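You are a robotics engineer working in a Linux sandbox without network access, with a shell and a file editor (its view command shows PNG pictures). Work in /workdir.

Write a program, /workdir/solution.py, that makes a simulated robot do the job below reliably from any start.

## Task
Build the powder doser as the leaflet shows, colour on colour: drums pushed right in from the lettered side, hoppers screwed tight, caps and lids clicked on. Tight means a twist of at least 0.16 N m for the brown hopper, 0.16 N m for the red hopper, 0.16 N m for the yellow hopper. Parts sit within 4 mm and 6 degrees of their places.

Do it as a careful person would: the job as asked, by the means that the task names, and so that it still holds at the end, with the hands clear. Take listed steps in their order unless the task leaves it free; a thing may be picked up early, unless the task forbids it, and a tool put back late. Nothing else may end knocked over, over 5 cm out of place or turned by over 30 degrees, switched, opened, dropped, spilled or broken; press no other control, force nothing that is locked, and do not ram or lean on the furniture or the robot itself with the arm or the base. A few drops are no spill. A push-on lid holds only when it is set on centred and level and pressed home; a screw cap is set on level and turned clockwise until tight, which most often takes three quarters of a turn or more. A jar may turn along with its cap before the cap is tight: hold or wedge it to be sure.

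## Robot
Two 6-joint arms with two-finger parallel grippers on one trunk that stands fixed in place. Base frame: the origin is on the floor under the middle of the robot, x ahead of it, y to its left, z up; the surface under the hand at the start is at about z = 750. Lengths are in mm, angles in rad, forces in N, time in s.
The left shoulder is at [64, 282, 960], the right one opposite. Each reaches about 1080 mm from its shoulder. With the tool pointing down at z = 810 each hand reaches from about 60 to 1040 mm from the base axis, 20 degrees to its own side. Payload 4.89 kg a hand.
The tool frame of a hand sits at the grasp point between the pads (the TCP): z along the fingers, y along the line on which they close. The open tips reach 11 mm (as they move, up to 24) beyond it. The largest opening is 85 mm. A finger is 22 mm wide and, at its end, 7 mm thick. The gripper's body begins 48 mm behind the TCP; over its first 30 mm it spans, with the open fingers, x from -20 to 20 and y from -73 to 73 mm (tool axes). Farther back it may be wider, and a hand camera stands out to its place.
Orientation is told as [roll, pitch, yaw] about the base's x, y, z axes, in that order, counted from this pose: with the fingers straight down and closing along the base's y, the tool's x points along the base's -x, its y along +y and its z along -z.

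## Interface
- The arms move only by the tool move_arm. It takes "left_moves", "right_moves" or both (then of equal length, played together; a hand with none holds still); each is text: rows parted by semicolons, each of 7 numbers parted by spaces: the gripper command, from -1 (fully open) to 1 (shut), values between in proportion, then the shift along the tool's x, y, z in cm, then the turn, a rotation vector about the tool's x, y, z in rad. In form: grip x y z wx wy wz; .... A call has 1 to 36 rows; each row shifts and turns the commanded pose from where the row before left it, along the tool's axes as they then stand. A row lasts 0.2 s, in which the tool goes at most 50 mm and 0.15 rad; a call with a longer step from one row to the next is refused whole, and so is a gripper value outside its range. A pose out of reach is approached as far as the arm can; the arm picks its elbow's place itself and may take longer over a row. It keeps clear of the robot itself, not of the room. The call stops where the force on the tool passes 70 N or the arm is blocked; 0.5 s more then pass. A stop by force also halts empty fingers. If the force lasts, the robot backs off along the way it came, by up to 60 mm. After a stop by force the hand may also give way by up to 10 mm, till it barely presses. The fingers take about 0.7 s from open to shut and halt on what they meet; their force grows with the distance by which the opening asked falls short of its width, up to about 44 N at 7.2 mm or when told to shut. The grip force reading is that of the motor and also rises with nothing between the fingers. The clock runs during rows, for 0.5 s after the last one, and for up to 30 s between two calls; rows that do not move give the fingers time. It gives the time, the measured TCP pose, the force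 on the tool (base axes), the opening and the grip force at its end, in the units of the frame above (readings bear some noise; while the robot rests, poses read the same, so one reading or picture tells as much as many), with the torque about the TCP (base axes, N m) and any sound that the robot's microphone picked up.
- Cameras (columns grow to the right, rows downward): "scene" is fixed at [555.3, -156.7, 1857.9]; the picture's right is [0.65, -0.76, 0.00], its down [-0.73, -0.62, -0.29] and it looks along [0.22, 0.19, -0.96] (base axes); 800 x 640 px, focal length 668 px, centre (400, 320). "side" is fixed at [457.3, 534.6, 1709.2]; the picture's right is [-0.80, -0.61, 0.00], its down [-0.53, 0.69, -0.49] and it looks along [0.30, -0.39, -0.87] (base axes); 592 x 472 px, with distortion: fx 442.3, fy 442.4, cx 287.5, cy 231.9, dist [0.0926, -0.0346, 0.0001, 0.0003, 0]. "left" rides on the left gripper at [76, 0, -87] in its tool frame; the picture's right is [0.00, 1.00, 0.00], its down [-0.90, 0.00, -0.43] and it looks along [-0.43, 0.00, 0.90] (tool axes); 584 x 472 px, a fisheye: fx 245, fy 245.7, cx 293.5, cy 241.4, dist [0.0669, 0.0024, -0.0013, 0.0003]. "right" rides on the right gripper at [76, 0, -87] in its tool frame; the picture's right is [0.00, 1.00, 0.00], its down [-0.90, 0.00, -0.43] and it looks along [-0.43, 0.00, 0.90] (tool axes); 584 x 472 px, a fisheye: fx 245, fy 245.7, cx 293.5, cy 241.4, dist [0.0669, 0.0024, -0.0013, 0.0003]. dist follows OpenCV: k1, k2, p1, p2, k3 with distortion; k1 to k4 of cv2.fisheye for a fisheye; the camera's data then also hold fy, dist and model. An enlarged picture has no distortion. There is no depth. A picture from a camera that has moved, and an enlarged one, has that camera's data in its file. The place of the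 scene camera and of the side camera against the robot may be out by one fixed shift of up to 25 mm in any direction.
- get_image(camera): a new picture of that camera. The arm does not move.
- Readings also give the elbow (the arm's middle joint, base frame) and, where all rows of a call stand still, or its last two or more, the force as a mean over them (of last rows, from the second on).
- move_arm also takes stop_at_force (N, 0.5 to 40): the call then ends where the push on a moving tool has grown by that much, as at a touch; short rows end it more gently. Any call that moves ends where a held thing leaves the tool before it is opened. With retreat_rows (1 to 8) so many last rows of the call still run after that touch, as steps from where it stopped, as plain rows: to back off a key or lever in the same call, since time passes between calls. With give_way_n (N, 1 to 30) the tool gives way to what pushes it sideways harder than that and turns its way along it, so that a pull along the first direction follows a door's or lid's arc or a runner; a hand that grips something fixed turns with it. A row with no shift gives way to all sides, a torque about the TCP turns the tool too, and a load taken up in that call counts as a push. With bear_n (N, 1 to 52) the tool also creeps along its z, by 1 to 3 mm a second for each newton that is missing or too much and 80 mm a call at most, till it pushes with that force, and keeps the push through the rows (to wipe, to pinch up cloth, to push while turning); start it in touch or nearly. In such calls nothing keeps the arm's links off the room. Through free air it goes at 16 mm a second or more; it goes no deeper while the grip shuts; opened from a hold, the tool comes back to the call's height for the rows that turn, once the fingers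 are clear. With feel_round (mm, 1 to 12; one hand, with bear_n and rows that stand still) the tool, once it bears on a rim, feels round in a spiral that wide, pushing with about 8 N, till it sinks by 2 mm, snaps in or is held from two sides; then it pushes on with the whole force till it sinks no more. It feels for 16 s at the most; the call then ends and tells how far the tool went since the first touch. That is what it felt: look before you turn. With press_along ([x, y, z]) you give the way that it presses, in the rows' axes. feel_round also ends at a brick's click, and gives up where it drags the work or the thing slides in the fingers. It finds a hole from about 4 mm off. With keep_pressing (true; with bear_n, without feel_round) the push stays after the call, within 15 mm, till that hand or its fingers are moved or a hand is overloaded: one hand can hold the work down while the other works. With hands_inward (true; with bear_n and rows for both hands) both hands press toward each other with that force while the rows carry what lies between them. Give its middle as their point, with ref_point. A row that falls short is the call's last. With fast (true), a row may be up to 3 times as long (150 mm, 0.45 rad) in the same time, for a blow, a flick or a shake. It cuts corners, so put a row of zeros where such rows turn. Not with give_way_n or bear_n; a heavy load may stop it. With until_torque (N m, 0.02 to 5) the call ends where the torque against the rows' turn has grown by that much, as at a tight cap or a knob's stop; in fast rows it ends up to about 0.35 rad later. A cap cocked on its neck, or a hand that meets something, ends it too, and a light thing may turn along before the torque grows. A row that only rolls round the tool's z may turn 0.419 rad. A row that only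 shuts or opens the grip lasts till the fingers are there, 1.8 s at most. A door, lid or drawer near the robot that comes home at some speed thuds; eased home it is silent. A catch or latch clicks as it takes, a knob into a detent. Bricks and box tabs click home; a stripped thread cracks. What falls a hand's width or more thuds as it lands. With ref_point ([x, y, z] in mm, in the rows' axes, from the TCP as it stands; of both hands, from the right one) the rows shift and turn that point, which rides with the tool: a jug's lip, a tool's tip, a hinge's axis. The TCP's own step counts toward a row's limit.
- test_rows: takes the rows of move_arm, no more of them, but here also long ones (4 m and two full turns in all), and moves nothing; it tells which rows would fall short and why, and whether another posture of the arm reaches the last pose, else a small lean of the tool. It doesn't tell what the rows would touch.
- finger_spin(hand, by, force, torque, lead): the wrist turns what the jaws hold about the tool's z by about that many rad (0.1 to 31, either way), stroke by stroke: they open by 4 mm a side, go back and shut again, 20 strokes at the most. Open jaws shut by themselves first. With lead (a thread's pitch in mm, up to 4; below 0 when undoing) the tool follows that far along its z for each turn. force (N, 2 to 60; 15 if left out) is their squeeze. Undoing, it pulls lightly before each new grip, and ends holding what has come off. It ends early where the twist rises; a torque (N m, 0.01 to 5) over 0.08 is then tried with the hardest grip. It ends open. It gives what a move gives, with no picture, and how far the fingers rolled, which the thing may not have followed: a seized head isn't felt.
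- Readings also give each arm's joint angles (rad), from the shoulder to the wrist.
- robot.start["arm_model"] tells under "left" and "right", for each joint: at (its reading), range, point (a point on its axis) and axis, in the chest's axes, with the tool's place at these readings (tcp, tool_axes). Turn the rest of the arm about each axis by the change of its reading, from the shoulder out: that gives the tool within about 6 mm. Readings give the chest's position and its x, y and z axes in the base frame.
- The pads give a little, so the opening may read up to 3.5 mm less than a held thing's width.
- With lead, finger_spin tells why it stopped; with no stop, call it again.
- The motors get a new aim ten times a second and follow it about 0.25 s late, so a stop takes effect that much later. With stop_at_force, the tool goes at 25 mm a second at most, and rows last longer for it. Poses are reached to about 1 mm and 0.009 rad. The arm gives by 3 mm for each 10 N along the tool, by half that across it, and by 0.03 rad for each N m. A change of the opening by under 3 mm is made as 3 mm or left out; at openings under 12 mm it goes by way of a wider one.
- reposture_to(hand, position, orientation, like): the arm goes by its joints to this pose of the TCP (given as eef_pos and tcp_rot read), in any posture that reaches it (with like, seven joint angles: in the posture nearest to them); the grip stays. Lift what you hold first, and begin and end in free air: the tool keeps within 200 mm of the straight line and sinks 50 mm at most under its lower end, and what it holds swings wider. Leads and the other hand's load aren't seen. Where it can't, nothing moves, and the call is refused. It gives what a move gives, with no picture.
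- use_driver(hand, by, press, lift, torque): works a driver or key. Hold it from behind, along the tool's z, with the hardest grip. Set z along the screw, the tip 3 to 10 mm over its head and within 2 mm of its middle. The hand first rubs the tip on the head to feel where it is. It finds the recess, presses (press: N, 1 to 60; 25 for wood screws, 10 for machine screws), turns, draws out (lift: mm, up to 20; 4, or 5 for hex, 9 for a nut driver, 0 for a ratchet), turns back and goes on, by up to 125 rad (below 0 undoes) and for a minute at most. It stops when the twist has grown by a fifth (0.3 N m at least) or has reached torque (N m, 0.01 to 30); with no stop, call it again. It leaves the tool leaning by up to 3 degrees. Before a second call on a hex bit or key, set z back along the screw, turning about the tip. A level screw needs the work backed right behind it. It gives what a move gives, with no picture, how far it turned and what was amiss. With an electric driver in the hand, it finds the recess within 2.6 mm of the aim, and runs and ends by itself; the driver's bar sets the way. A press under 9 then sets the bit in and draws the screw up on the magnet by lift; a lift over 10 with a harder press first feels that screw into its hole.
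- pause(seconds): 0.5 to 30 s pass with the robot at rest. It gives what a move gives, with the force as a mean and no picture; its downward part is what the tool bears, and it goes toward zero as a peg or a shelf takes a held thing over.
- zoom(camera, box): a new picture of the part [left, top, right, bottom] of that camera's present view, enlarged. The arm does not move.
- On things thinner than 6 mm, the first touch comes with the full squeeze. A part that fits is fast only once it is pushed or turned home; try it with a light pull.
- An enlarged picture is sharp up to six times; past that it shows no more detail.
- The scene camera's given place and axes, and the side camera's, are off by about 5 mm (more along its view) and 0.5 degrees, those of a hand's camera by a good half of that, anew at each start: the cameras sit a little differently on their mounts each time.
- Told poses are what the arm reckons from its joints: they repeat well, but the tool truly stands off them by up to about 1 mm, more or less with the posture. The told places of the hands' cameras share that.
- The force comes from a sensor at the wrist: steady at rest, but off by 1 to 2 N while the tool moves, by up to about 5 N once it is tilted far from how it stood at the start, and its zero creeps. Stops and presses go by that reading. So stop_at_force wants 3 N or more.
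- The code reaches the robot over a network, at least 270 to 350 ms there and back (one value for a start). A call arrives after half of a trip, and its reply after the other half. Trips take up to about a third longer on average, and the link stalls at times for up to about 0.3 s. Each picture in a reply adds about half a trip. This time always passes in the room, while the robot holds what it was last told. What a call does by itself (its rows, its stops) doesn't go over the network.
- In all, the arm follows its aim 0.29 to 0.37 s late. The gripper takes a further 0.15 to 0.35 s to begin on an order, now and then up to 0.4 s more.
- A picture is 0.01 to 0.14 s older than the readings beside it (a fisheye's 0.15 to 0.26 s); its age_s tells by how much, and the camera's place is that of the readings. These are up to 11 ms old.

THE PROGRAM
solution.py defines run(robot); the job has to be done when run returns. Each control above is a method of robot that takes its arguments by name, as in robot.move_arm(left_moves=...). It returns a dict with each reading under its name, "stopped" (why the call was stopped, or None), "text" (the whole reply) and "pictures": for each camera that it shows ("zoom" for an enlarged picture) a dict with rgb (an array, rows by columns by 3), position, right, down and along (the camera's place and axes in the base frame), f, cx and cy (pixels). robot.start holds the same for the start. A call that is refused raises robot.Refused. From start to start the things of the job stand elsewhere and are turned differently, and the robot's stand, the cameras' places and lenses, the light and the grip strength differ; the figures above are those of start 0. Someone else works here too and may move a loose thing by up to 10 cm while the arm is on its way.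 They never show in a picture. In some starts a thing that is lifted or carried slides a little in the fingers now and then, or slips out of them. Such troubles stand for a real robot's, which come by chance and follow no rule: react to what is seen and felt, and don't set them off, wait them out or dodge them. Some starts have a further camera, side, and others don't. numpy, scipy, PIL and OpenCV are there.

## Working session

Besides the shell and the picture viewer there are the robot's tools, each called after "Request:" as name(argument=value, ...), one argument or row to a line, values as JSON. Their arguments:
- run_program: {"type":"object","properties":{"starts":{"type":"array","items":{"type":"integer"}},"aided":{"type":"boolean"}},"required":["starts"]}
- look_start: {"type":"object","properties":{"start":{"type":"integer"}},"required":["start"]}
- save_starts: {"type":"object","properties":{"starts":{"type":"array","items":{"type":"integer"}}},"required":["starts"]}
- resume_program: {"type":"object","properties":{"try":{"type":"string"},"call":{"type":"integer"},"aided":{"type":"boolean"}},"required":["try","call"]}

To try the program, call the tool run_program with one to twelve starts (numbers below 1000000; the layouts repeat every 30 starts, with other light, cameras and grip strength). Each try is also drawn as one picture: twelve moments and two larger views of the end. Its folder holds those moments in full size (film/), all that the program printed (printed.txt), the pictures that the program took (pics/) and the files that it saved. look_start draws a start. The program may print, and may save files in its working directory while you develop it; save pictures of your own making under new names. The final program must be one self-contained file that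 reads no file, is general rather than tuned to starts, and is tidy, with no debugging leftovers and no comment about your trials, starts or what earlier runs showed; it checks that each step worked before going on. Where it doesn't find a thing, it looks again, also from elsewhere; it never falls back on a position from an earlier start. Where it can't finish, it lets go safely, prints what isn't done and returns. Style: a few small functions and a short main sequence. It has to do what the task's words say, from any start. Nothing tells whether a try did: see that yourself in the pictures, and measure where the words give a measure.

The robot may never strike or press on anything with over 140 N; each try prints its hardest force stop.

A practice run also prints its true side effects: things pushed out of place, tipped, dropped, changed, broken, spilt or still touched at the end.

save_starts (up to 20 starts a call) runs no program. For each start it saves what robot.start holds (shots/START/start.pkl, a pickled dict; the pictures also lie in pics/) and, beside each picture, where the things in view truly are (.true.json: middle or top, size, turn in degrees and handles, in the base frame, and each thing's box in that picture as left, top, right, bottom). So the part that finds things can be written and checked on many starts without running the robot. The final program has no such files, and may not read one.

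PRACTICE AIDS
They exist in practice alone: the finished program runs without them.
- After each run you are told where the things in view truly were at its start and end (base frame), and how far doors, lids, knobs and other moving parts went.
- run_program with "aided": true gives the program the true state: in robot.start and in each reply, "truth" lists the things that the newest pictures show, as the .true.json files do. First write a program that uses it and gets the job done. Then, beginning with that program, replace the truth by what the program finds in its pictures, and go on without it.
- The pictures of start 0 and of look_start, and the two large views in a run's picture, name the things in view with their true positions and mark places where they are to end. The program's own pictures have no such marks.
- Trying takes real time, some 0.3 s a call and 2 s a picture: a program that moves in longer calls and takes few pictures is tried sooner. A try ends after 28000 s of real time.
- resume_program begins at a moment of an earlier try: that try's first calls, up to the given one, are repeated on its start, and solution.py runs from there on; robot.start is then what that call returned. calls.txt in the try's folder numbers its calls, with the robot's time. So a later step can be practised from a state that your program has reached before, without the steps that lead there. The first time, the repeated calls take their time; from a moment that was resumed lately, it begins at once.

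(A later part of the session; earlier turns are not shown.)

```bash
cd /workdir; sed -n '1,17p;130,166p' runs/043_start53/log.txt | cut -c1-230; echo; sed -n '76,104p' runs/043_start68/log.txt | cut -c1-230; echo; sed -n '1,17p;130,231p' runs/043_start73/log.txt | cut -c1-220
```

```text
     0 c0 p0 STEP survey  wall 0 cpu 4
    96 c67 p32   sight plinth slate 0.62@[767 -98 760] 0.39@[ 765 -183  760]
   158 c90 p42   sight bridge beech 0.61@[871 -98 757] 0.45@[ 870 -183  757] 0.35@[870 -13 760]
   158 c90 p42   sight upright beech 0.57@[ 878 -310  813] 0.56@[855 115 817] 0.27@[ 674 -512  752] 0.17@[ 793 -297  757]
   158 c90 p42   sight cup white 0.59@[ 682 -341  777] 0.57@[ 625 -129  767] 0.53@[856 180 781] 0.32@[ 960 -132  772]
   158 c90 p42   sight housing red 0.45@[ 802 -386  789] 0.23@[ 886 -496  788] 0.17@[753 204 785]
   158 c90 p42   sight housing brown 0.34@[926 157 782] 0.19@[630 389 751] 0.18@[975 313 771]
   158 c90 p42   sight housing yellow 0.54@[ 931 -371  779] 0.20@[ 560 -513  749]
   158 c90 p42   sight hopper red 0.50@[ 886 -479  787] 0.19@[762 208 764]
   158 c90 p42   sight hopper brown 0.39@[948 304 782] 0.18@[630 386 756]
   158 c90 p42   sight hopper yellow 0.45@[ 728 -523  788] 0.20@[ 561 -511  752]
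   158 c90 p42   sight lid red 0.61@[760 206 777]
   158 c90 p42   sight lid brown 0.57@[630 387 766] 0.17@[ 952 -182  786]
   158 c90 p42   sight lid yellow 0.64@[ 560 -512  762] 0.20@[1000 -603  763]
   158 c90 p42   sight drum white 0.72@[641 294 776] 0.69@[ 560 -370  762] 0.67@[ 681 -443  775] 0.36@[ 938 -177  769]
   158 c90 p42   sight cap black 0.51@[927 248 762] 0.44@[ 910 -423  768] 0.29@[757  47 777]
   272 c153 p72 fix [-2.8  2.  -2.7] [ 0.1  0.2 -0.1] [-0.3 -3.7 -0.2] [ 0.4  0.1 -0.2]
   638 c320 p124 STEP advance cap 145.0 wall 1166 cpu 149
   654 c325 p126   examine cap r0.76 n2 [928.  248.7 752.8] [-0.1  0.1 -0. ] moved 2.6 
   654 c325 p126   cost plan 24.0
   658 c327 p127   refit cap True r0.69 n98 moved [1.4 1.3 0. ] 0.0 
   665 c330 p127 MISHAP the fingers missed the cap and shut to 0 mm
   665 c330 p127 STEP advance cap 145.0 wall 1186 cpu 150
   668 c332 p127      move_arm {} stopped in row 3 (left hand): the held thing left the tool; the commanded pose is now the measured one 
   670 c333 p127 MISHAP freeing something slipped in the left hand
   670 c333 p127 STEP advance cap 145.0 wall 1191 cpu 150
   684 c339 p129   examine cap r0.74 n2 [930.3 247.2 753.7] [ 0.1 -0.3 -8.7] moved 15.3 
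   684 c339 p129   cost plan 20.0
   691 c341 p130   refit cap True r0.72 n98 moved [1.1 1.4 0. ] 0.0 
   698 c344 p130 MISHAP the fingers missed the cap and shut to 0 mm
   698 c344 p130 STEP advance cap 145.0 wall 1214 cpu 151
   700 c346 p130      move_arm {} stopped in row 3 (left hand): the held thing left the tool; the commanded pose is now the measured one 
   702 c347 p130 MISHAP freeing something slipped in the left hand
   702 c347 p130 STEP advance cap 145.0 wall 1219 cpu 151
   718 c353 p132   examine cap r0.79 n2 [932.5 246.2 753.3] [ 0.  -0.2 -0.1] moved 15.2 
   718 c353 p132   cost plan 21.2
   722 c355 p133   refit cap True r0.70 n99 moved [0.8 1.1 0. ] 0.0 
   729 c358 p133 MISHAP the fingers missed the cap and shut to 0 mm
   729 c358 p133 STEP advance cap 145.0 wall 1241 cpu 151
   732 c360 p133      move_arm {} stopped in row 3 (left hand): the held thing left the tool; the commanded pose is now the measured one 
   734 c361 p133 MISHAP freeing something slipped in the left hand
   734 c361 p133 STEP advance cap 145.0 wall 1245 cpu 151
   744 c367 p135   examine cap r0.68 n2 [934.1 244.5 751.7] [-0.1  0.2  8.6] moved 15.2 
   744 c367 p135   cost plan 25.6
   744 c367 p135 MISHAP there is no safe way to get at it
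   744 c367 p135 STEP advance cap 145.0 wall 1255 cpu 152
   756 c373 p137   examine cap r0.75 n2 [933.6 244.3 752.9] [-0.4  0.1 -0.1] moved 15.2 
   756 c373 p137   cost plan 19.6
   762 c375 p138   refit cap True r0.74 n99 moved [1.2 0.4 0. ] 0.0 
   769 c378 p138 MISHAP the fingers missed the cap and shut to 0 mm
   769 c378 p138 STEP withdraw  wall 1277 cpu 152
   772 c380 p138      move_arm {} stopped in row 3 (left hand): the held thing left the tool; the commanded pose is now the measured one 
   774 c381 p138 MISHAP freeing something slipped in the left hand
   774 c381 p138 STEP withdraw  wall 1282 cpu 152

   466 c239 p100 STEP advance upright 145.0 wall 971 cpu 159
   476 c243 p102   examine upright r0.60 n2 [828.  310.3 769.5] [-0.1  0.3 -3.7] moved 1.0 
   476 c243 p102   cost plan 0.0
   480 c245 p103   refit upright True r0.79 n213 moved [-0.   0.3 -0.1] 0.1 
   487 c248 p103   clasp left upright gap 15.9/16.0 lean 0.01 [828.6 311.  832.2] F [0.  0.4 0. ]
   492 c250 p103   lifted [-0.  0. 42.]
   492 c251 p104   in hand upright r0.62  slid [-1.8  0.6  3. ] [0.1 1.3 0.1] 
   492 c251 p104   cost join 0.0
   492 c251 p104   outlook [0. 0. 0.] lean 0.02
   494 c252 p104      move_arm {} stopped in row 5 (left hand): the held thing left the tool; the commanded pose is now the measured one 
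   494 c252 p104 MISHAP the upright slipped out of the fingers
   494 c252 p104 STEP advance cup 0.0 wall 996 cpu 160
   504 c258 p106   refit plinth True r0.76 n346 moved [-0.2  0.4 -0.3] 0.1 
   504 c258 p106   examine cup r0.69 n2 [744.7 100.5 754.7] [ 0.1 -0.6 15.1] moved 1.0 
   504 c258 p106   seat cup out/aside/angle [-0.24  0.61  0.6 ] fast True
   504 c258 p106 STEP advance cup 85.0 wall 1005 cpu 161
   515 c262 p108   refit plinth True r0.72 n361 moved [ 0.2 -0.3 -0. ] 0.0 
   515 c262 p108   examine cup r0.67 n2 [745.  185.4 754.6] [ -0.2  -0.4 -44.6] moved 0.5 
   515 c262 p108   seat cup out/aside/angle [-0.26  0.22  0.43] fast True
   515 c262 p108 STEP advance cup -85.0 wall 1013 cpu 161
   523 c266 p110   refit plinth True r0.77 n500 moved [-0.   0.1 -0. ] 0.1 
   523 c266 p110   examine cup r0.68 n2 [745.2  15.8 754.7] [-0.1 -0.3 14.7] moved 0.7 
   523 c266 p110   seat cup out/aside/angle [-0.21  0.29  0.4 ] fast True
   523 c266 p110 STEP advance upright 145.0 wall 1020 cpu 161
   530 c270 p112   examine upright r0.34 n2 [798.3 238.3 757.1] [ 90.1   0.3 -90.3] moved 209.2 
   552 c278 p116   sight upright beech 0.52@[812 232 769] 0.36@[812 252 768] 0.22@[850 122 799] 0.18@[638 327 752]
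   564 c282 p118   examine upright r0.65 n2 [812.3 275.2 767.5] [89.1 25.3 -1.1] moved 3.1 
   564 c282 p118   cost plan 37.6
   564 c282 p118 MISHAP there is no safe way to get at it

     0 c0 p0 STEP survey  wall 0 cpu 3
   100 c67 p32   sight plinth slate 0.53@[756  55 757] 0.38@[758 140 757]
   162 c90 p42   sight bridge beech 0.56@[869  66 757] 0.42@[865 151 757]
   162 c90 p42   sight upright beech 0.56@[841 278 813] 0.51@[ 865 -157  813] 0.32@[844 178 790]
   162 c90 p42   sight cup white 0.58@[724 497 778] 0.56@[607 146 768] 0.54@[638  30 765] 0.27@[962 206 767] 0.24@[955  -4 762]
   162 c90 p42   sight housing red 0.49@[590 -73 777] 0.20@[742 366 777]
   162 c90 p42   sight housing brown 0.43@[925 467 778] 0.21@[631 433 757]
   162 c90 p42   sight housing yellow 0.46@[ 562 -313  778] 0.15@[ 774 -355  762]
   162 c90 p42   sight hopper red 0.29@[ 865 -347  798] 0.21@[748 372 766]
   162 c90 p42   sight hopper brown 0.44@[815 449 787] 0.21@[631 435 762] 0.18@[625 432 800]
   162 c90 p42   sight hopper yellow 0.38@[ 770 -347  799] 0.10@[ 969 -123  829]
   162 c90 p42   sight lid red 0.62@[747 371 773]
   162 c90 p42   sight lid brown 0.60@[629 436 773]
   162 c90 p42   sight lid yellow 0.40@[ 646 -391  770] 0.18@[ 996 -456  767]
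   162 c90 p42   sight drum white 0.70@[643 376 776] 0.64@[ 666 -287  776] 0.61@[ 612 -195  767] 0.38@[945 157 769] 0.33@[942 -51 758]
   162 c90 p42   sight cap black 0.50@[923 415 758] 0.34@[ 895 -194  768] 0.28@[744 -91 773] 0.28@[751 129 770]
   279 c153 p72 fix [0.7 0.1 0.1] [-0.1 -0.   0.1] [ 1.3 -0.  -4.2] [-0.2 -0.3 -0.1]
   648 c315 p124 STEP advance cap 145.0 wall 1160 cpu 155
   659 c319 p126   examine cap r0.82 n2 [922.4 414.6 766.8] [-179.3   -0.1   -8.7] moved 2.6 
   659 c319 p126   cost plan 8.4
   665 c321 p127   refit cap True r0.83 n129 moved [0.1 0.  0. ] 0.0 
   672 c324 p127   clasp left cap gap 22.9/22.6 lean 0.80 [910.6 399.6 777.5] F [ 0.6 -0.2 -0.4]
   677 c326 p127   lifted [-14. -14.  41.]
   677 c327 p128   in hand cap r0.80  slid [ 0.3 -0.4  0.8] [ 0.   0.4 -0. ] 
   677 c327 p128   set down cap 2
   677 c327 p128   cost set_down 0.6
   687 c329 p128   feel set_down False short [-0.1 -1.  -0.3] F [ 0.4 -1.2 -1.6] lean 0.78 
   691 c331 p128   feel set_down True short [-0.1  0.1 12. ] F [ 0.  -1.5 -2.4] lean 0.77 
   703 c337 p130   examine cap r0.83 n2 [505.8 206.2 761.6] [ 90.1  14.  -89.8] moved 28.0 
   703 c337 p130   cost plan 2.5
   708 c339 p131   refit cap True r0.77 n104 moved [-0.2 -0.1  0.1] 0.2 
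   715 c342 p131   clasp left cap gap 22.9/22.6 lean 0.79 [479.9 206.2 778.4] F [-0.1  1.9  1.9]
   719 c344 p131   lifted [ 0.  0. 42.]
   719 c345 p132   in hand cap r0.63  slid [ 0.1 -0.4 -0.1] [-0.  -0.1 -0. ] 
   719 c345 p132   cost join 1.3
   719 c345 p132   outlook [0. 0. 0.] lean 0.79
   725 c347 p133   in hand cap r0.62  slid [ 0.6 -0.4 -0.1] [-0.  -0.1 -0. ] 
   725 c347 p133   refit bridge True r0.90 n259 moved [ 0.1 -0.2  0. ] 0.2 
   728 c349 p134   in hand cap r0.64  slid [-0.1 -0.2 -0.2] [-0. -0. -0.] 
   728 c349 p134   refit bridge True r0.92 n513 moved [ 0. -0. -0.] 0.0 
   734 c352 p134   feel join True short [0.2 0.2 3.2] F [-0.3  0.5  2. ] lean 0.79 [1.72 0.25 0.13]
   738 c354 p134 STEP advance cap 145.0 wall 1250 cpu 157
   746 c358 p136   refit bridge True r0.75 n160 moved [-0.2  0.3 -0.1] 0.0 
   746 c358 p136   examine cap r0.79 n2 [760.1 200.9 853.4] [  0.    0.3 -46.8] moved 0.9 
   746 c358 p136   seat cap out/aside/angle [1.08 0.06 0.3 ] fast False
   746 c358 p136   cost press 0.0
   751 c360 p137   refit cap True r0.72 n79 moved [-0.5  0.1  0. ] 0.0 
   759 c364 p137   feel press True short [-0.2  0.2  5.7] F [ 0.6 -0.5  0.6] lean 0.01 
   762 c365 p137      move_arm {'bear_n': 28} None heard: snap
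   764 c366 p137   did press left cap True [1.09 0.43 0.01]
   764 c366 p137 STEP advance cap 145.0 wall 1278 cpu 158
   771 c370 p139   refit bridge True r0.76 n189 moved [ 0.4 -0.4 -0.2] 0.0 
   771 c370 p139   examine cap r0.79 n2 [760.7 200.5 852. ] [  0.   -0.1 -46.8] moved 1.8 
   771 c370 p139   seat cap out/aside/angle [-0.1   0.21  0.14] fast True
   771 c370 p139 STEP advance cap -145.0 wall 1284 cpu 158
   786 c375 p141   examine cap r0.78 n2 [ 895.5 -194.   759.2] [-0.1 -0.1  8.7] moved 15.2 
   786 c375 p141   cost plan 0.6
   791 c377 p142   refit cap True r0.73 n104 moved [-0.1  0.   0. ] 0.0 
   798 c380 p142   feel reach_for True short [-0.1  0.   3.5] F [1.5 0.8 0.7] lean 0.00 
   798 c380 p142 MISHAP the fingers met something on their way to the cap
   798 c380 p142 STEP advance cap -145.0 wall 1311 cpu 159
   808 c386 p144   examine cap r0.77 n2 [ 895.4 -193.9  759.2] [0.1 0.1 8.7] moved 0.6 
   808 c386 p144   cost plan 0.6
   811 c388 p145   refit cap True r0.77 n106 moved [-0.4 -0.2  0. ] 0.0 
   818 c391 p145   feel reach_for True short [ 0.4 -0.2  3.1] F [1.6 0.8 0.8] lean 0.01 
   818 c391 p145 MISHAP the fingers met something on their way to the cap
   818 c391 p145 STEP advance cap -145.0 wall 1345 cpu 159
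   830 c397 p147   examine cap r0.77 n2 [ 895.5 -194.1  759.3] [-0.   0.   8.7] moved 0.5 
   830 c397 p147   cost plan 0.8
   834 c399 p148   refit cap True r0.78 n105 moved [ 0.1 -0.1  0. ] 0.0 
   841 c402 p148   clasp right cap gap 22.3/22.6 lean 0.00 [ 895.9 -194.2  786.5] F [1.2 0.8 1.1]
   845 c404 p148   lifted [-0.  0. 42.]
   845 c405 p149   in hand cap r0.64  slid [ 0.5  1.3 -1.9] [ 0.  -0.1  0. ] 
   845 c405 p149   cost join 0.4
   845 c405 p149   outlook [0. 0. 0.] lean 0.00
   850 c407 p150   in hand cap r0.56  slid [-1.3 -0.9  0.9] [-0.   0.2 -0. ] 
   850 c407 p150   refit bridge True r0.74 n331 moved [-0.2 -0.5 -0.1] 0.1 
   853 c409 p151   in hand cap r0.56  slid [-0.3  0.1  0. ] [ 0.   0.1 -0. ] 
   853 c409 p151   refit bridge True r0.75 n624 moved [ 0.1 -0.1 -0.2] 0.0 
   859 c412 p151   feel join True short [-0.1  0.7  8.5] F [1.6 0.5 0. ] lean 0.00 [7.02 0.73 0.18]
   863 c413 p151      move_arm {'bear_n': 10, 'feel_round': 3, 'press_along': [0.00247889518571832, -0.003577746420917634, 0.9999905273597371]} stopped in row 3 (right hand): it sank and bears again, or is held from two 
   863 c413 p151   wriggle [0.23 0.97 0.19]
   867 c415 p151 STEP advance cap -145.0 wall 1420 cpu 161
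   874 c419 p153   refit bridge True r0.68 n314 moved [-0.3  0.3 -0. ] 0.0 
   874 c419 p153   examine cap r0.80 n2 [752.1 -90.  851.8] [ 0.   0.2 88.4] moved 0.6 
   874 c419 p153   seat cap out/aside/angle [-0.07  0.81  0.19] fast True
   874 c419 p153 STEP advance red housing 0.0 wall 1426 cpu 161
   882 c423 p155   examine red housing r0.66 n2 [590.1 -73.5 763.6] [-0.6  0.  97.2] moved 158.0 
   882 c423 p155   cost plan 0.1
   889 c425 p156   refit red housing True r0.74 n376 moved [-0.2  0.3 -0.2] 0.7 
   896 c428 p156   clasp right red housing gap 44.1/43.6 lean 0.01 [589.6 -73.1 795.1] F [1.2 0.8 2.4]
   901 c430 p156   lifted [ 0.  0. 42.]
   901 c431 p157   in hand red housing r0.67  slid [-0.3 -0.3  1.1] [-0.3 -0.5  0.1] 
   901 c431 p157   cost join 0.1
   901 c431 p157   outlook [0. 0. 0.] lean 0.01
   906 c433 p158   in hand red housing r0.62  slid [-1.8 -0.3  0.2] [-0.2 -0.   0. ] 
   906 c433 p158   refit bridge True r0.76 n630 moved [ 0.1 -0.5  0. ] 0.0 
   909 c435 p159   in hand red housing r0.63  slid [ 0.2  0.1 -0.2] [-0.1  0.   0. ] 
   909 c435 p159   refit bridge True r0.76 n1197 moved [-0.   0.1  0. ] 0.0 
   916 c437 p159   feel join False short [-0.2 -0.2  1.6] F [1.6 0.6 4.2] lean 0.01 [-1.39  0.23  0.45]
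   920 c439 p159 STEP advance red housing 0.0 wall 1476 cpu 164
   935 c444 p161   refit bridge True r0.79 n560 moved [-0.7  1.1  0.1] 0.1 
   935 c444 p161   examine red housing r0.67 n2 [755.8  55.5 850.7] [-0.3 -0.2 -0.8] moved 1.3 
   935 c444 p161   seat red housing out/aside/angle [-0.8   0.44  0.8 ] fast True
   935 c444 p161 STEP advance brown housing 85.0 wall 1489 cpu 165
   947 c448 p163   examine brown housing r0.70 n2 [924.9 466.4 763.7] [-0.   0.3 71.4] moved 313.9 
   947 c448 p163   cost plan 0.3
   954 c450 p164   refit brown housing False r0.00 n377 moved [ 0.1 -0.3 -0. ] 0.2 
   954 c450 p164 MISHAP the brown housing is not where it was
   954 c450 p164 STEP advance brown housing 85.0 wall 1508 cpu 166
   966 c456 p166   examine brown housing r0.13 n2 [933.9 444.4 792.9] [  0.4   1.9 174.1] moved 179.1 
   990 c464 p170   sight housing brown 0.39@[935 389 771] 0.13@[1060  479  782]
  1012 c468 p172   examine brown housing r0.59 n2 [925.8 376.4 771.3] [109.5  89.3 164.8] moved 154.7 
  1012 c468 p172   cost plan 210.5
  1012 c468 p172 MISHAP there is no safe way to get at it
  1012 c468 p172 STEP advance brown housing 85.0 wall 1575 cpu 185
  1028 c474 p174   examine brown housing r0.66 n2 [925.8 376.8 771.9] [-142.7   89.5  -87.3] moved 1.8 
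  1028 c474 p174   cost plan 207.1
  1028 c474 p174 MISHAP there is no safe way to get at it
```

View /workdir/runs/043_start53/film.png

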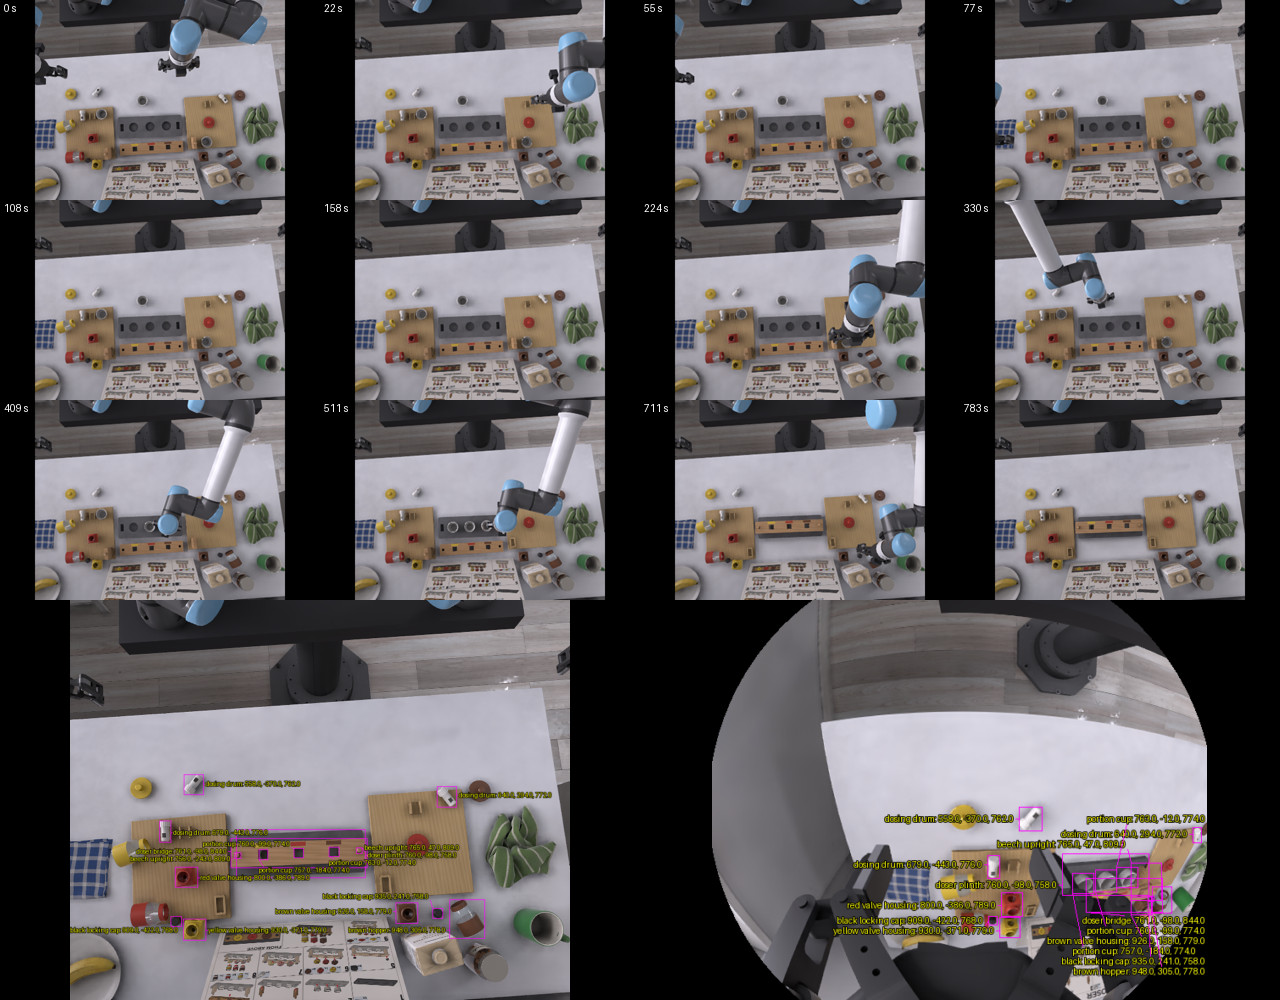

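```bash
cd /workdir; export OMP_NUM_THREADS=1; ls runs/043_start53/ runs/043_start53/pics | head -20; cat dev/v_rec.py | head -50; python dev/v_rec.py 043_start53:126 043_start53:127 043_start53:129
```

```text
runs/043_start53/:
calls.txt
chart.npz
film.png
fits.pkl
log.txt
parts.pkl
printed.txt
solution.py
# usage: v_rec.py RUN:PIC[:tag[:kind]] ...   overlays of logged fits
exec(open('/workdir/dev/off.py').read())
ims=[]
for a in sys.argv[1:]:
    run,pic,*rest=a.split(':');r=rec_of(run,int(pic),*[x or None for x in rest]);vs=rec_views(run,r);k=KINDS[r[1]]
    print(a,r[0],r[1],r[2],'support %.2f n%d painted %.2f'%(support(k.solid,r[3],vs).mean(),len(support(k.solid,r[3],vs)),painted(k.solid,r[2],r[3],vs)),[ '%.2f'%v.white for v in vs])
    for v in vs[-2:]:
        im=np.clip(v.image/(v.white*v.camera.cast)*200,0,255).astype(np.uint8);im[v.free==0]//=2
        p,t=outline(k.solid,r[3],v)
        if len(p)>5:
            _,off,st,w=v.edges_near(apply(r[3],p),t@r[3][:3,:3].T,1.2);g=st*np.exp(-(2*off/w)**2)
            for u,s in zip(v.project(apply(r[3],p)),g): cv2.circle(im,tuple(np.rint(u*8).astype(int)),10,(0,255,0) if s>.35 else (255,0,255),-1,cv2.LINE_AA,3)
        ims.append(cv2.resize(im,(440,440),interpolation=cv2.INTER_AREA))
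sheet(ims,3)ls: cannot access 'runs/043_start53/pics': No such file or directory
Traceback (most recent call last):
  File "/workdir/dev/v_rec.py", line 5, in <module>
    run,pic,*rest=a.split(':');r=rec_of(run,int(pic),*[x or None for x in rest]);vs=rec_views(run,r);k=KINDS[r[1]]
                                                                                    ~~~~~~~~~^^^^^^^
  File "<string>", line 73, in rec_views
IndexError: list index out of range
```

```bash
cd /workdir; cat dev/src/40_vision.py
```

```text
# ---------------------------------------------------------------- seeing


TABLE = 750.0
PLAN_HEIGHT, PLAN_CELL, SLANTS = TABLE + 20, 2.0, 8
# Middle and spread of log(red / green), log(green / blue) and log(brightness), with white at 0.
PAINTS = {"slate": ((0.0, 0.0, -0.8), (0.1, 0.1, 0.35)), "beech": ((0.25, 0.38, -0.25), (0.08, 0.12, 0.45)),
          "white": ((0.02, 0.04, -0.1), (0.08, 0.1, 0.6)), "black": ((0.03, 0.03, -1.4), (0.13, 0.15, 0.4)),
          "brown": ((0.43, 0.3, -0.8), (0.14, 0.15, 0.5)), "red": ((1.0, 0.14, -0.4), (0.28, 0.16, 0.7)),
          "yellow": ((0.17, 1.15, -0.2), (0.13, 0.38, 0.7))}


def likeness(colours, paint):
    """How well colours agree with a paint, from 0 to 1."""
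    r, g, b = np.moveaxis(np.log(colours + 0.02), -1, 0)
    tones = r - g, g - b, np.maximum(r, np.maximum(g, b))
    return np.exp(-0.5 * sum(((tone - middle) / spread) ** 2 for tone, middle, spread in zip(tones, *PAINTS[paint])))


def camera_pose(picture):
    axes = np.c_[picture["right"], picture["down"], picture["along"]]
    return pose(picture["position"], Rotation.from_matrix(axes).as_matrix())


def sample(image, pixels):
    if not len(pixels):
        return np.zeros(pixels.shape[:-1] + image.shape[2:], np.float32)
    maps = pixels.reshape(len(pixels), -1, 2).astype(np.float32)
    found = cv2.remap(image, maps, None, cv2.INTER_LINEAR, borderMode=cv2.BORDER_CONSTANT)
    return found.reshape(pixels.shape[:-1] + image.shape[2:]).astype(np.float32)


class Camera:
    """A hand camera: its place on the gripper as told, the correction found for that, its colour cast."""

    def __init__(self, told):
        self.told, self.fix, self.cast = told, np.eye(4), np.ones(3)

    @property
    def mount(self):
        return self.told @ self.fix

    def balance(self, views):
        """Takes the colour cast from the bright parts of its views."""
        colours = np.vstack([view.image[::8, ::8].reshape(-1, 3) / view.white for view in views])
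        bright = colours[colours.min(1) > 0.6]
        self.cast = np.median(bright / bright.max(1, keepdims=True), 0)


class View:
    """A picture from a hand camera, with the gripper masked out."""

    def __init__(self, picture, camera, gap):
        self.camera, self.told = camera, camera_pose(picture)
        self.f, self.centre = picture["f"], np.array([picture["cx"], picture["cy"]]) - 0.5
        self.image = cv2.GaussianBlur(picture["rgb"].astype(np.uint16) * 256, (0, 0), 0.8)
        self.free = np.zeros(self.image.shape[:2], np.uint8)
        self.free[3:-3, 3:-3] = 1
        tool = self.told @ inv(camera.told)
        for low, high in [*hand_boxes(gap)[:8], np.array([(-20, -42, -100), (20, 42, -54)])]:
            self.blank(apply(tool, grid(*np.c_[low - 1.5, high + 1.5])))
        self.white = np.percentile(self.image[::6, ::6].max(-1), 85)
        self.screens = []

    def blank(self, points):
        """Leaves out the part of the picture that these points span."""
        cv2.fillConvexPoly(self.free, cv2.convexHull(self.project(points).clip(-9999, 9999).astype(np.int32)), 0)

    def behind(self, screens):
        """The same view, knowing of solids that may stand in the way."""
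        view = copy(self)
        view.screens = screens
        vars(view).pop("plan", None)
        return view

    @property
    def pose(self):
        return self.told @ self.camera.fix

    @property
    def eye(self):
        return self.pose[:3, 3]

    def project(self, points):
        p = apply(inv(self.pose), points)
        return self.f * p[..., :2] / np.maximum(p[..., 2:], 1) + self.centre

    def sees(self, points):
        seen = sample(self.free, self.project(points)) > 0
        for solid, T in self.screens:
            seen[seen] = ~solid.hides(apply(inv(T), points[seen]), apply(inv(T), self.eye))
        return seen

    def colours(self, points):
        """Colours at points, with white at about 1."""
        return sample(self.image, self.project(points)) / (self.white * self.camera.cast).astype(np.float32)

    def flatten(self, points):
        """Where the rays through points meet the level plane of the plan."""
        eye = self.eye
        return eye[:2] + (points[..., :2] - eye[:2]) * (eye[2] - PLAN_HEIGHT) / (eye[2] - points[..., 2:])

    def level(self, image, corner, cell, shape, height):
        """The image as it would lie on a level plane; rows go along x."""
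        K = np.array([[self.f, 0, self.centre[0]], [0, self.f, self.centre[1]], [0, 0, 1]])
        plane = np.array([[0, cell, corner[0]], [cell, 0, corner[1]], [0, 0, height], [0, 0, 1]])
        return cv2.warpPerspective(image, K @ inv(self.pose)[:3] @ plane, tuple(map(int, shape[::-1])),
                                   flags=cv2.INTER_LINEAR | cv2.WARP_INVERSE_MAP)

    @cached_property
    def plan(self):
        """The picture laid flat, as maps of edges by their slant and of paints; and the maps' corner."""
        rays = np.c_[(grid(*[(0, len(self.free))] * 2) - self.centre) / self.f, np.ones(4)] @ self.pose[:3, :3].T
        rays[:, 2] = np.minimum(rays[:, 2], -0.6 * norm(rays[:, :2], axis=1))
        ground = self.flatten(self.eye + rays)
        where = ground.min(0), PLAN_CELL / 2, np.ceil(np.ptp(ground, axis=0) / PLAN_CELL) * 2, PLAN_HEIGHT
        blur = 0.4 * self.f / (self.eye[2] - PLAN_HEIGHT)
        image = cv2.GaussianBlur(self.image, (0, 0), blur) if blur > 0.8 else self.image
        colours = self.level(image, *where) / (self.white * self.camera.cast).astype(np.float32)
        free = cv2.erode(self.level(self.free, *where), np.ones((5, 5)), borderValue=0)
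        logs = np.log(colours + 0.15)
        gx, gy = (cv2.Sobel(logs, -1, *order, scale=1 / 8) for order in ((0, 1), (1, 0)))
        xx, yy, xy = (np.einsum("ijk,ijk->ij", a, b) for a, b in ((gx, gx), (gy, gy), (gx, gy)))
        sharp = np.maximum(xx + yy - cv2.blur(xx + yy, (5, 5)), 0)
        strength = free * sharp / (sharp + 0.025 ** 2)
        slant = np.arctan2(-2 * xy, yy - xx + 1e-12)
        maps = [2 * cv2.GaussianBlur(strength * (np.cos(slant - a) + 0.3 * np.cos(2 * (slant - a))), (0, 0), 2.0)
                [::2, ::2] for a in around(SLANTS).astype(np.float32)]
        maps += [free[::2, ::2] * likeness(colours[::2, ::2], paint) for paint in PAINTS]
        return np.pad((np.clip(maps, -1, 1) * 100).astype(np.int8), [(0, 0), (1, 1), (1, 1)]), where[0] - PLAN_CELL

    def hints(self, paint, point, radius):
        """Whether there is some of a paint, and something with edges, round a point."""
        maps, corner = self.plan
        (i, j), (k, l) = ((self.flatten(point) - corner + [[-radius], [radius]]) / PLAN_CELL).clip(0).astype(int)
        window = maps[:, i:k, j:l]
        return min(np.sum(window[SLANTS + list(PAINTS).index(paint)] > 50), np.sum(window[:SLANTS] > 35) / 3) > 20

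    def match(self, solid, paint, turns, spots):
        """How well the solid suits the picture at each spot (rows) in each turn (columns)."""
        maps, corner = self.plan
        middle = spots.mean(0)
        placed = pose(middle) @ turns
        points, tangents, faces = solid.sketches(apply(inv(placed), self.eye[None])[:, 0])
        edges = self.flatten(apply(placed, points))
        slants = np.rint(heading(self.flatten(apply(placed, points + tangents)) - edges) * SLANTS / np.pi) % SLANTS
        layers = np.c_[slants, np.full(faces.shape[:2], SLANTS + list(PAINTS).index(paint))].astype(int)
        cells = np.rint((np.hstack([edges, self.flatten(apply(placed, faces))]) - corner) / PLAN_CELL).astype(int)
        steps = np.rint((self.flatten(spots + placed[0, :3, :3] @ solid.middle + turns[0, :3, 3])
                         - self.flatten(apply(placed[0], solid.middle))) / PLAN_CELL).astype(int)
        low, high = cells.min((0, 1)) + steps.min(0), cells.max((0, 1)) + steps.max(0) + 1
        rows, columns = (np.arange(a, b).clip(0, n - 1) for a, b, n in zip(low, high, maps.shape[1:]))
        window = maps[:, rows[:, None], columns]
        strides = np.array([len(columns), 1])
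        index = (layers * window[0].size + (cells - low) @ strides)[..., None] + steps @ strides
        values = window.ravel().take(index)
        return values[:, :48].sum(1, dtype=np.int16).T / 4800, values[:, 48:].sum(1, dtype=np.int16).T / 1600

    def edges_near(self, points, tangents, reach):
        """For each model edge point: the way across it, how far that way a pictured edge lies, its strength."""
        rays = points - self.eye
        across = unit(np.cross(rays, tangents))
        pixel = np.median(rays @ self.pose[:3, 2]) / self.f
        width = max(reach, 2 * pixel)
        step = max(pixel / 2, width / 16)
        offsets = step * np.arange(-int(width / step) - 2, int(width / step) + 3)
        middle = self.project(points)
        sideways, along = ((self.project(points + 0.1 * v) - middle) * 10 for v in (across, tangents))
        strip = middle[:, None] + offsets[:, None] * sideways[:, None]
        colours = sum(sample(self.image, strip + k * 2 * unit(along)[:, None]) for k in (-1, 0, 1)) / (3 * self.white)
        slope = norm(colours[:, 2:] - colours[:, :-2], axis=-1) / (colours[:, 1:-1].mean(-1) + 0.15)
        before, here, after = slope[:, :-2], slope[:, 1:-1], slope[:, 2:]
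        strength = ((here > before) & (here >= after)) * here ** 2 / (here ** 2 + 0.04 ** 2)
        best = np.arange(len(points)), (strength * np.exp(-1.4 * (offsets[2:-2] / width) ** 2)).argmax(1)
        fraction = (before - after)[best] / np.minimum(2 * (before - 2 * here + after)[best], -1e-6)
        seen = (sample(self.free, strip[:, [0, -1]]) > 0).all(1)
        return across, offsets[2:-2][best[1]] + step * fraction.clip(-1, 1), strength[best] * seen, width


def outline(solid, T, view):
    """The solid's edges that the view can see, in the solid's own frame."""
    eye = apply(inv(T), view.eye)
    points, tangents = solid.seen_edges(eye, 3 * norm(eye - solid.middle) / view.f)
    seen = view.sees(apply(T, points + 1.5 * unit(eye - points))) & (angle_between(tangents, points - eye) > 0.2)
    return points[seen], tangents[seen]


def misfit(solid, T, view, edges, reach):
    """Weighted offsets of pictured edges from the model's, with the points and ways that they act along."""
    points = apply(T, edges[0])
    across, offset, strength, width = view.edges_near(points, edges[1] @ T[:3, :3].T, reach)
    weight = np.sqrt(strength / (1 + (2.5 * offset / width) ** 2))
    return points, across * weight[:, None], offset * weight


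def nudge(twist, about):
    """The motion by a shift and a turn (in mm at 30 mm from the point `about`)."""
    return pose(about + twist[:3]) @ turn(twist[3:], 1 / 30) @ pose(-about)


def levers(points, ways, about):
    return np.c_[ways, np.cross(points - about, ways) / 30]


def springs(shifts, turns, R=np.eye(3)):
    """How stiffly a fit is tied to its guess, along and about the axes R."""
    axes = np.kron(np.eye(2), R)
    return axes @ np.diag([*shifts, *turns]) @ axes.T


def fit(solid, guess, views, reaches=(3, 2, 1.2, 0.7), stiffness=np.eye(6) * 0.1):
    """Moves a solid from a guess until its edges lie on those in the pictures."""
    T, moved = guess, np.zeros(6)
    for reach in reaches:
        outlines = [(view, outline(solid, T, view)) for view in views]
        for _ in range(2):
            middle = apply(T, solid.middle)
            H, b = stiffness + np.eye(6), -stiffness @ moved
            for points, ways, offsets in (misfit(solid, T, v, e, reach) for v, e in outlines if len(e[0]) > 5):
                J = levers(points, ways, middle)
                H, b = H + J.T @ J, b + J.T @ offsets
            twist = np.linalg.solve(H, b)
            T, moved = nudge(twist, middle) @ T, moved + twist
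    return T


def support(solid, T, views):
    """How well the pictures bear out each of the solid's visible edge points, from 0 to 1."""
    shares = [np.zeros(10)]
    for view in views:
        points, tangents = outline(solid, T, view)
        if len(points) > 5:
            _, offset, strength, width = view.edges_near(apply(T, points), tangents @ T[:3, :3].T, 1.2)
            shares.append(strength * np.exp(-(2 * offset / width) ** 2))
    return np.concatenate(shares)


def best_fit(solid, guesses, views, **options):
    """The best fit from several guesses, and its support; the first guess is kept unless another is clearly better."""
    fits = [fit(solid, T, views, **options) for T in guesses]
    shares = [support(solid, T, views) for T in fits]
    merits = [share.sum() / np.sqrt(len(share)) for share in shares]
    best = np.argmax([1.07 * merits[0], *merits[1:]])
    return fits[best], shares[best].mean()


def calibrate(camera, solid, T, views):
    """Finds the camera's true place on its gripper from views of one solid; returns the solid's pose."""
    for reach in (5, 4, 3, 2, 1.2, 0.7, 0.5):
        outlines = [(view, outline(solid, T, view)) for view in views]
        for _ in range(3):
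            middle = apply(T, solid.middle)
            H, b = np.eye(12), np.zeros(12)
            for view, edges in outlines:
                points, ways, offsets = misfit(solid, T, view, edges, reach)
                own = levers(apply(inv(view.pose), points), ways @ view.pose[:3, :3], 0)
                J = np.c_[levers(points, ways, middle), -own]
                H, b = H + J.T @ J, b + J.T @ offsets
            twist = np.linalg.solve(H, b)
            T, camera.fix = nudge(twist[:6], middle) @ T, camera.fix @ nudge(twist[6:], np.zeros(3))
    return T


def best_views(views, point, solid, count):
    """The views that would best show a solid at a point: all of it, large, and from above."""
    ball = point + min(0.7 * solid.radius, 60) * np.vstack([np.eye(3), -np.eye(3), np.zeros(3)])
    rated = [(v.sees(ball).mean() ** 3 * v.f * (v.eye - point)[2] / norm(v.eye - point) ** 2, v) for v in views]
    rated.sort(key=lambda pair: -pair[0])
    return [view for rating, view in rated[:count] if rating > 0.25 * rated[0][0]]


def painted(solid, paint, T, views):
    """The share of the solid's visible faces that show its paint."""
    shares = [np.zeros(3)]
    for view in views:
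        points = apply(T, solid.seen_skin(apply(inv(T), view.eye), 80))
        shares.append(likeness(view.colours(points), paint)[view.sees(points)])
    return np.concatenate(shares).mean()


def tilted(solid, T):
    """A pose tipped every way, by as much as lifts the solid's rim 10 mm, or by 0.28 at the most."""
    middle = pose(apply(T, solid.middle))
    hull = apply(inv(middle) @ T, solid.hull)
    axes = [turn(Z, a)[:3, 0] for a in around(8) + heading(T[:3, 1])]
    return [middle @ turn(axis, min(0.28, 10 / np.cross(axis, hull)[:, 2].max())) @ inv(middle) @ T for axis in axes]


def best_match(solid, paint, turns, spots, views):
    edges, faces = np.mean([view.match(solid, paint, turns, spots) for view in views], 0)
    scores = (edges + 0.03) * (faces + 0.1)
    spot, k = np.unravel_index(scores.argmax(), scores.shape)
    return scores[spot, k], pose(spots[spot]) @ turns[k]


def rate(solid, paint, T, views):
    return support(solid, T, views).mean() * np.sqrt(painted(solid, paint, T, views))


def trust(part, T, views):
    """How well pictures bear out a part at a pose: mostly by its edges, as sheen can hide its paint."""
    colour = min(4 * painted(part.solid, part.paint, T, views), 1)
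    return support(part.solid, T, views).mean() * np.sqrt(colour) / (0.75 if part.solid.glass else 1)


def merit(solid, paint, T, views):
    """Like the rating, but it gains by explaining more of the pictures."""
    shares = support(solid, T, views)
    return shares.sum() * np.sqrt(painted(solid, paint, T, views) / len(shares))


def rematch(solid, paint, guess, views):
    """The best match near a rough pose."""
    middle = apply(guess, solid.middle)
    spots = middle + grid(*[range(-6, 7, 2)] * 2, range(-9, 10, 3))
    turns = [turn(Z, k * 3 / solid.radius) @ pose(-middle) @ guess for k in (-1, 0, 1)]
    return best_match(solid, paint, np.array(turns), spots, views)


def polish(kind, paint, guess, views, rounds=3):
    """The best pose near a guess and its rating; tries the part's twins, tilts and other heights too."""
    solid = kind.solid

    def likeliest(starts, count):
        return [T for _, T in sorted((rematch(solid, paint, T, views) for T in starts), key=lambda m: -m[0])[:count]]

    def winner(starts):
        fits = [fit(solid, T, views, (3, 1.5, 0.8)) for T in starts]
        return max(((merit(solid, paint, T, views), T) for T in fits), key=lambda pair: pair[0])

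    best, T = winner([guess] + likeliest([guess @ twin for twin in kind.twins], 1))
    for _ in range(rounds):
        middle = pose(apply(T, solid.middle))
        level = min(kind.turns, key=lambda rest: norm(rest[2, :3] - T[2, :3]))
        starts = [shift(z=dz) @ middle @ swing(T[:3, :3] @ level[2, :3], Z) @ inv(middle) @ T
                  for dz in (-5, 5)]
        starts += likeliest([T @ twin for twin in kind.twins[1:]], 2)
        starts += likeliest([tipped for U in [T] + starts[2:3] for tipped in tilted(solid, U)], 3)
        score, found = winner(starts)
        if score > best:
            T = found
        if score < 1.03 * best:
            break
        best = score
    return rate(solid, paint, T, views), T


def reconsider(kind, paint, guess, views):
    """Like polish; where the outcome is poor, it tries each way in which the part could lie at that place."""
    solid, found = kind.solid, [polish(kind, paint, guess, views)]
    if found[0][0] < 0.4:
        spots = np.r_[apply(guess, solid.middle)[:2], TABLE] + grid(*[range(-12, 13, 4)] * 2, (0, 5, 10))
        rests = np.round(kind.turns[:, 2, 2], 2)
        guesses = [best_match(solid, paint, kind.turns[rests == rest], spots, views)[1] for rest in np.unique(rests)]
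        found += [polish(kind, paint, T, views) for T in guesses]
    return max(found, key=lambda pair: merit(solid, paint, pair[1], views))


def leading(solid, rated, count):
    """The best of some rated poses that lie apart."""
    kept = []
    for rating, T in sorted(rated, key=lambda pair: -pair[0]):
        if len(kept) < count and all(norm(apply(T - U, solid.middle)) > 12 for _, U in kept):
            kept.append((rating, T))
    return kept


def sightings(kind, paint, views, area, count, plausible=lambda T: True):
    """Rated poses at which the views show such a part within a rectangle of the table, best first."""
    solid = kind.solid
    tile = grid(*[spaced(-24, 24, 4)] * 2, (-20, -9))
    rough = []
    for middle in grid(*(spaced(low, high, 48) for low, high in area.T), [PLAN_HEIGHT]):
        near = best_views(views, middle, solid, 4)
        if near and np.mean([view.hints(paint, middle, 20 + solid.radius / 2) for view in near]) >= 0.5:
            rough.append(best_match(solid, paint, kind.turns, tile + middle, near))

    def refined(refine, found, keep):
        rated = []
        for _, guess in found:
            near = best_views(views, apply(guess, solid.middle), solid, 4) or views[:1]
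            rating, T = refine(guess, near)
            rated.append((rating * min(len(near) / 3, 1), T))
        return leading(solid, [(rating, T) for rating, T in rated if plausible(T)], keep)

    matched = refined(partial(rematch, solid, paint), leading(solid, rough, 6 * count + 6), 3 * count + 1)
    fitted = refined(partial(polish, kind, paint, rounds=0), matched, count + 1)
    askew = [(0, T) for _, T in matched[:count + 1]]  # a part that stands tilted fits badly at first
    return refined(partial(reconsider, kind, paint), leading(solid, fitted + askew, 2 * count + 2), count + 2)
```

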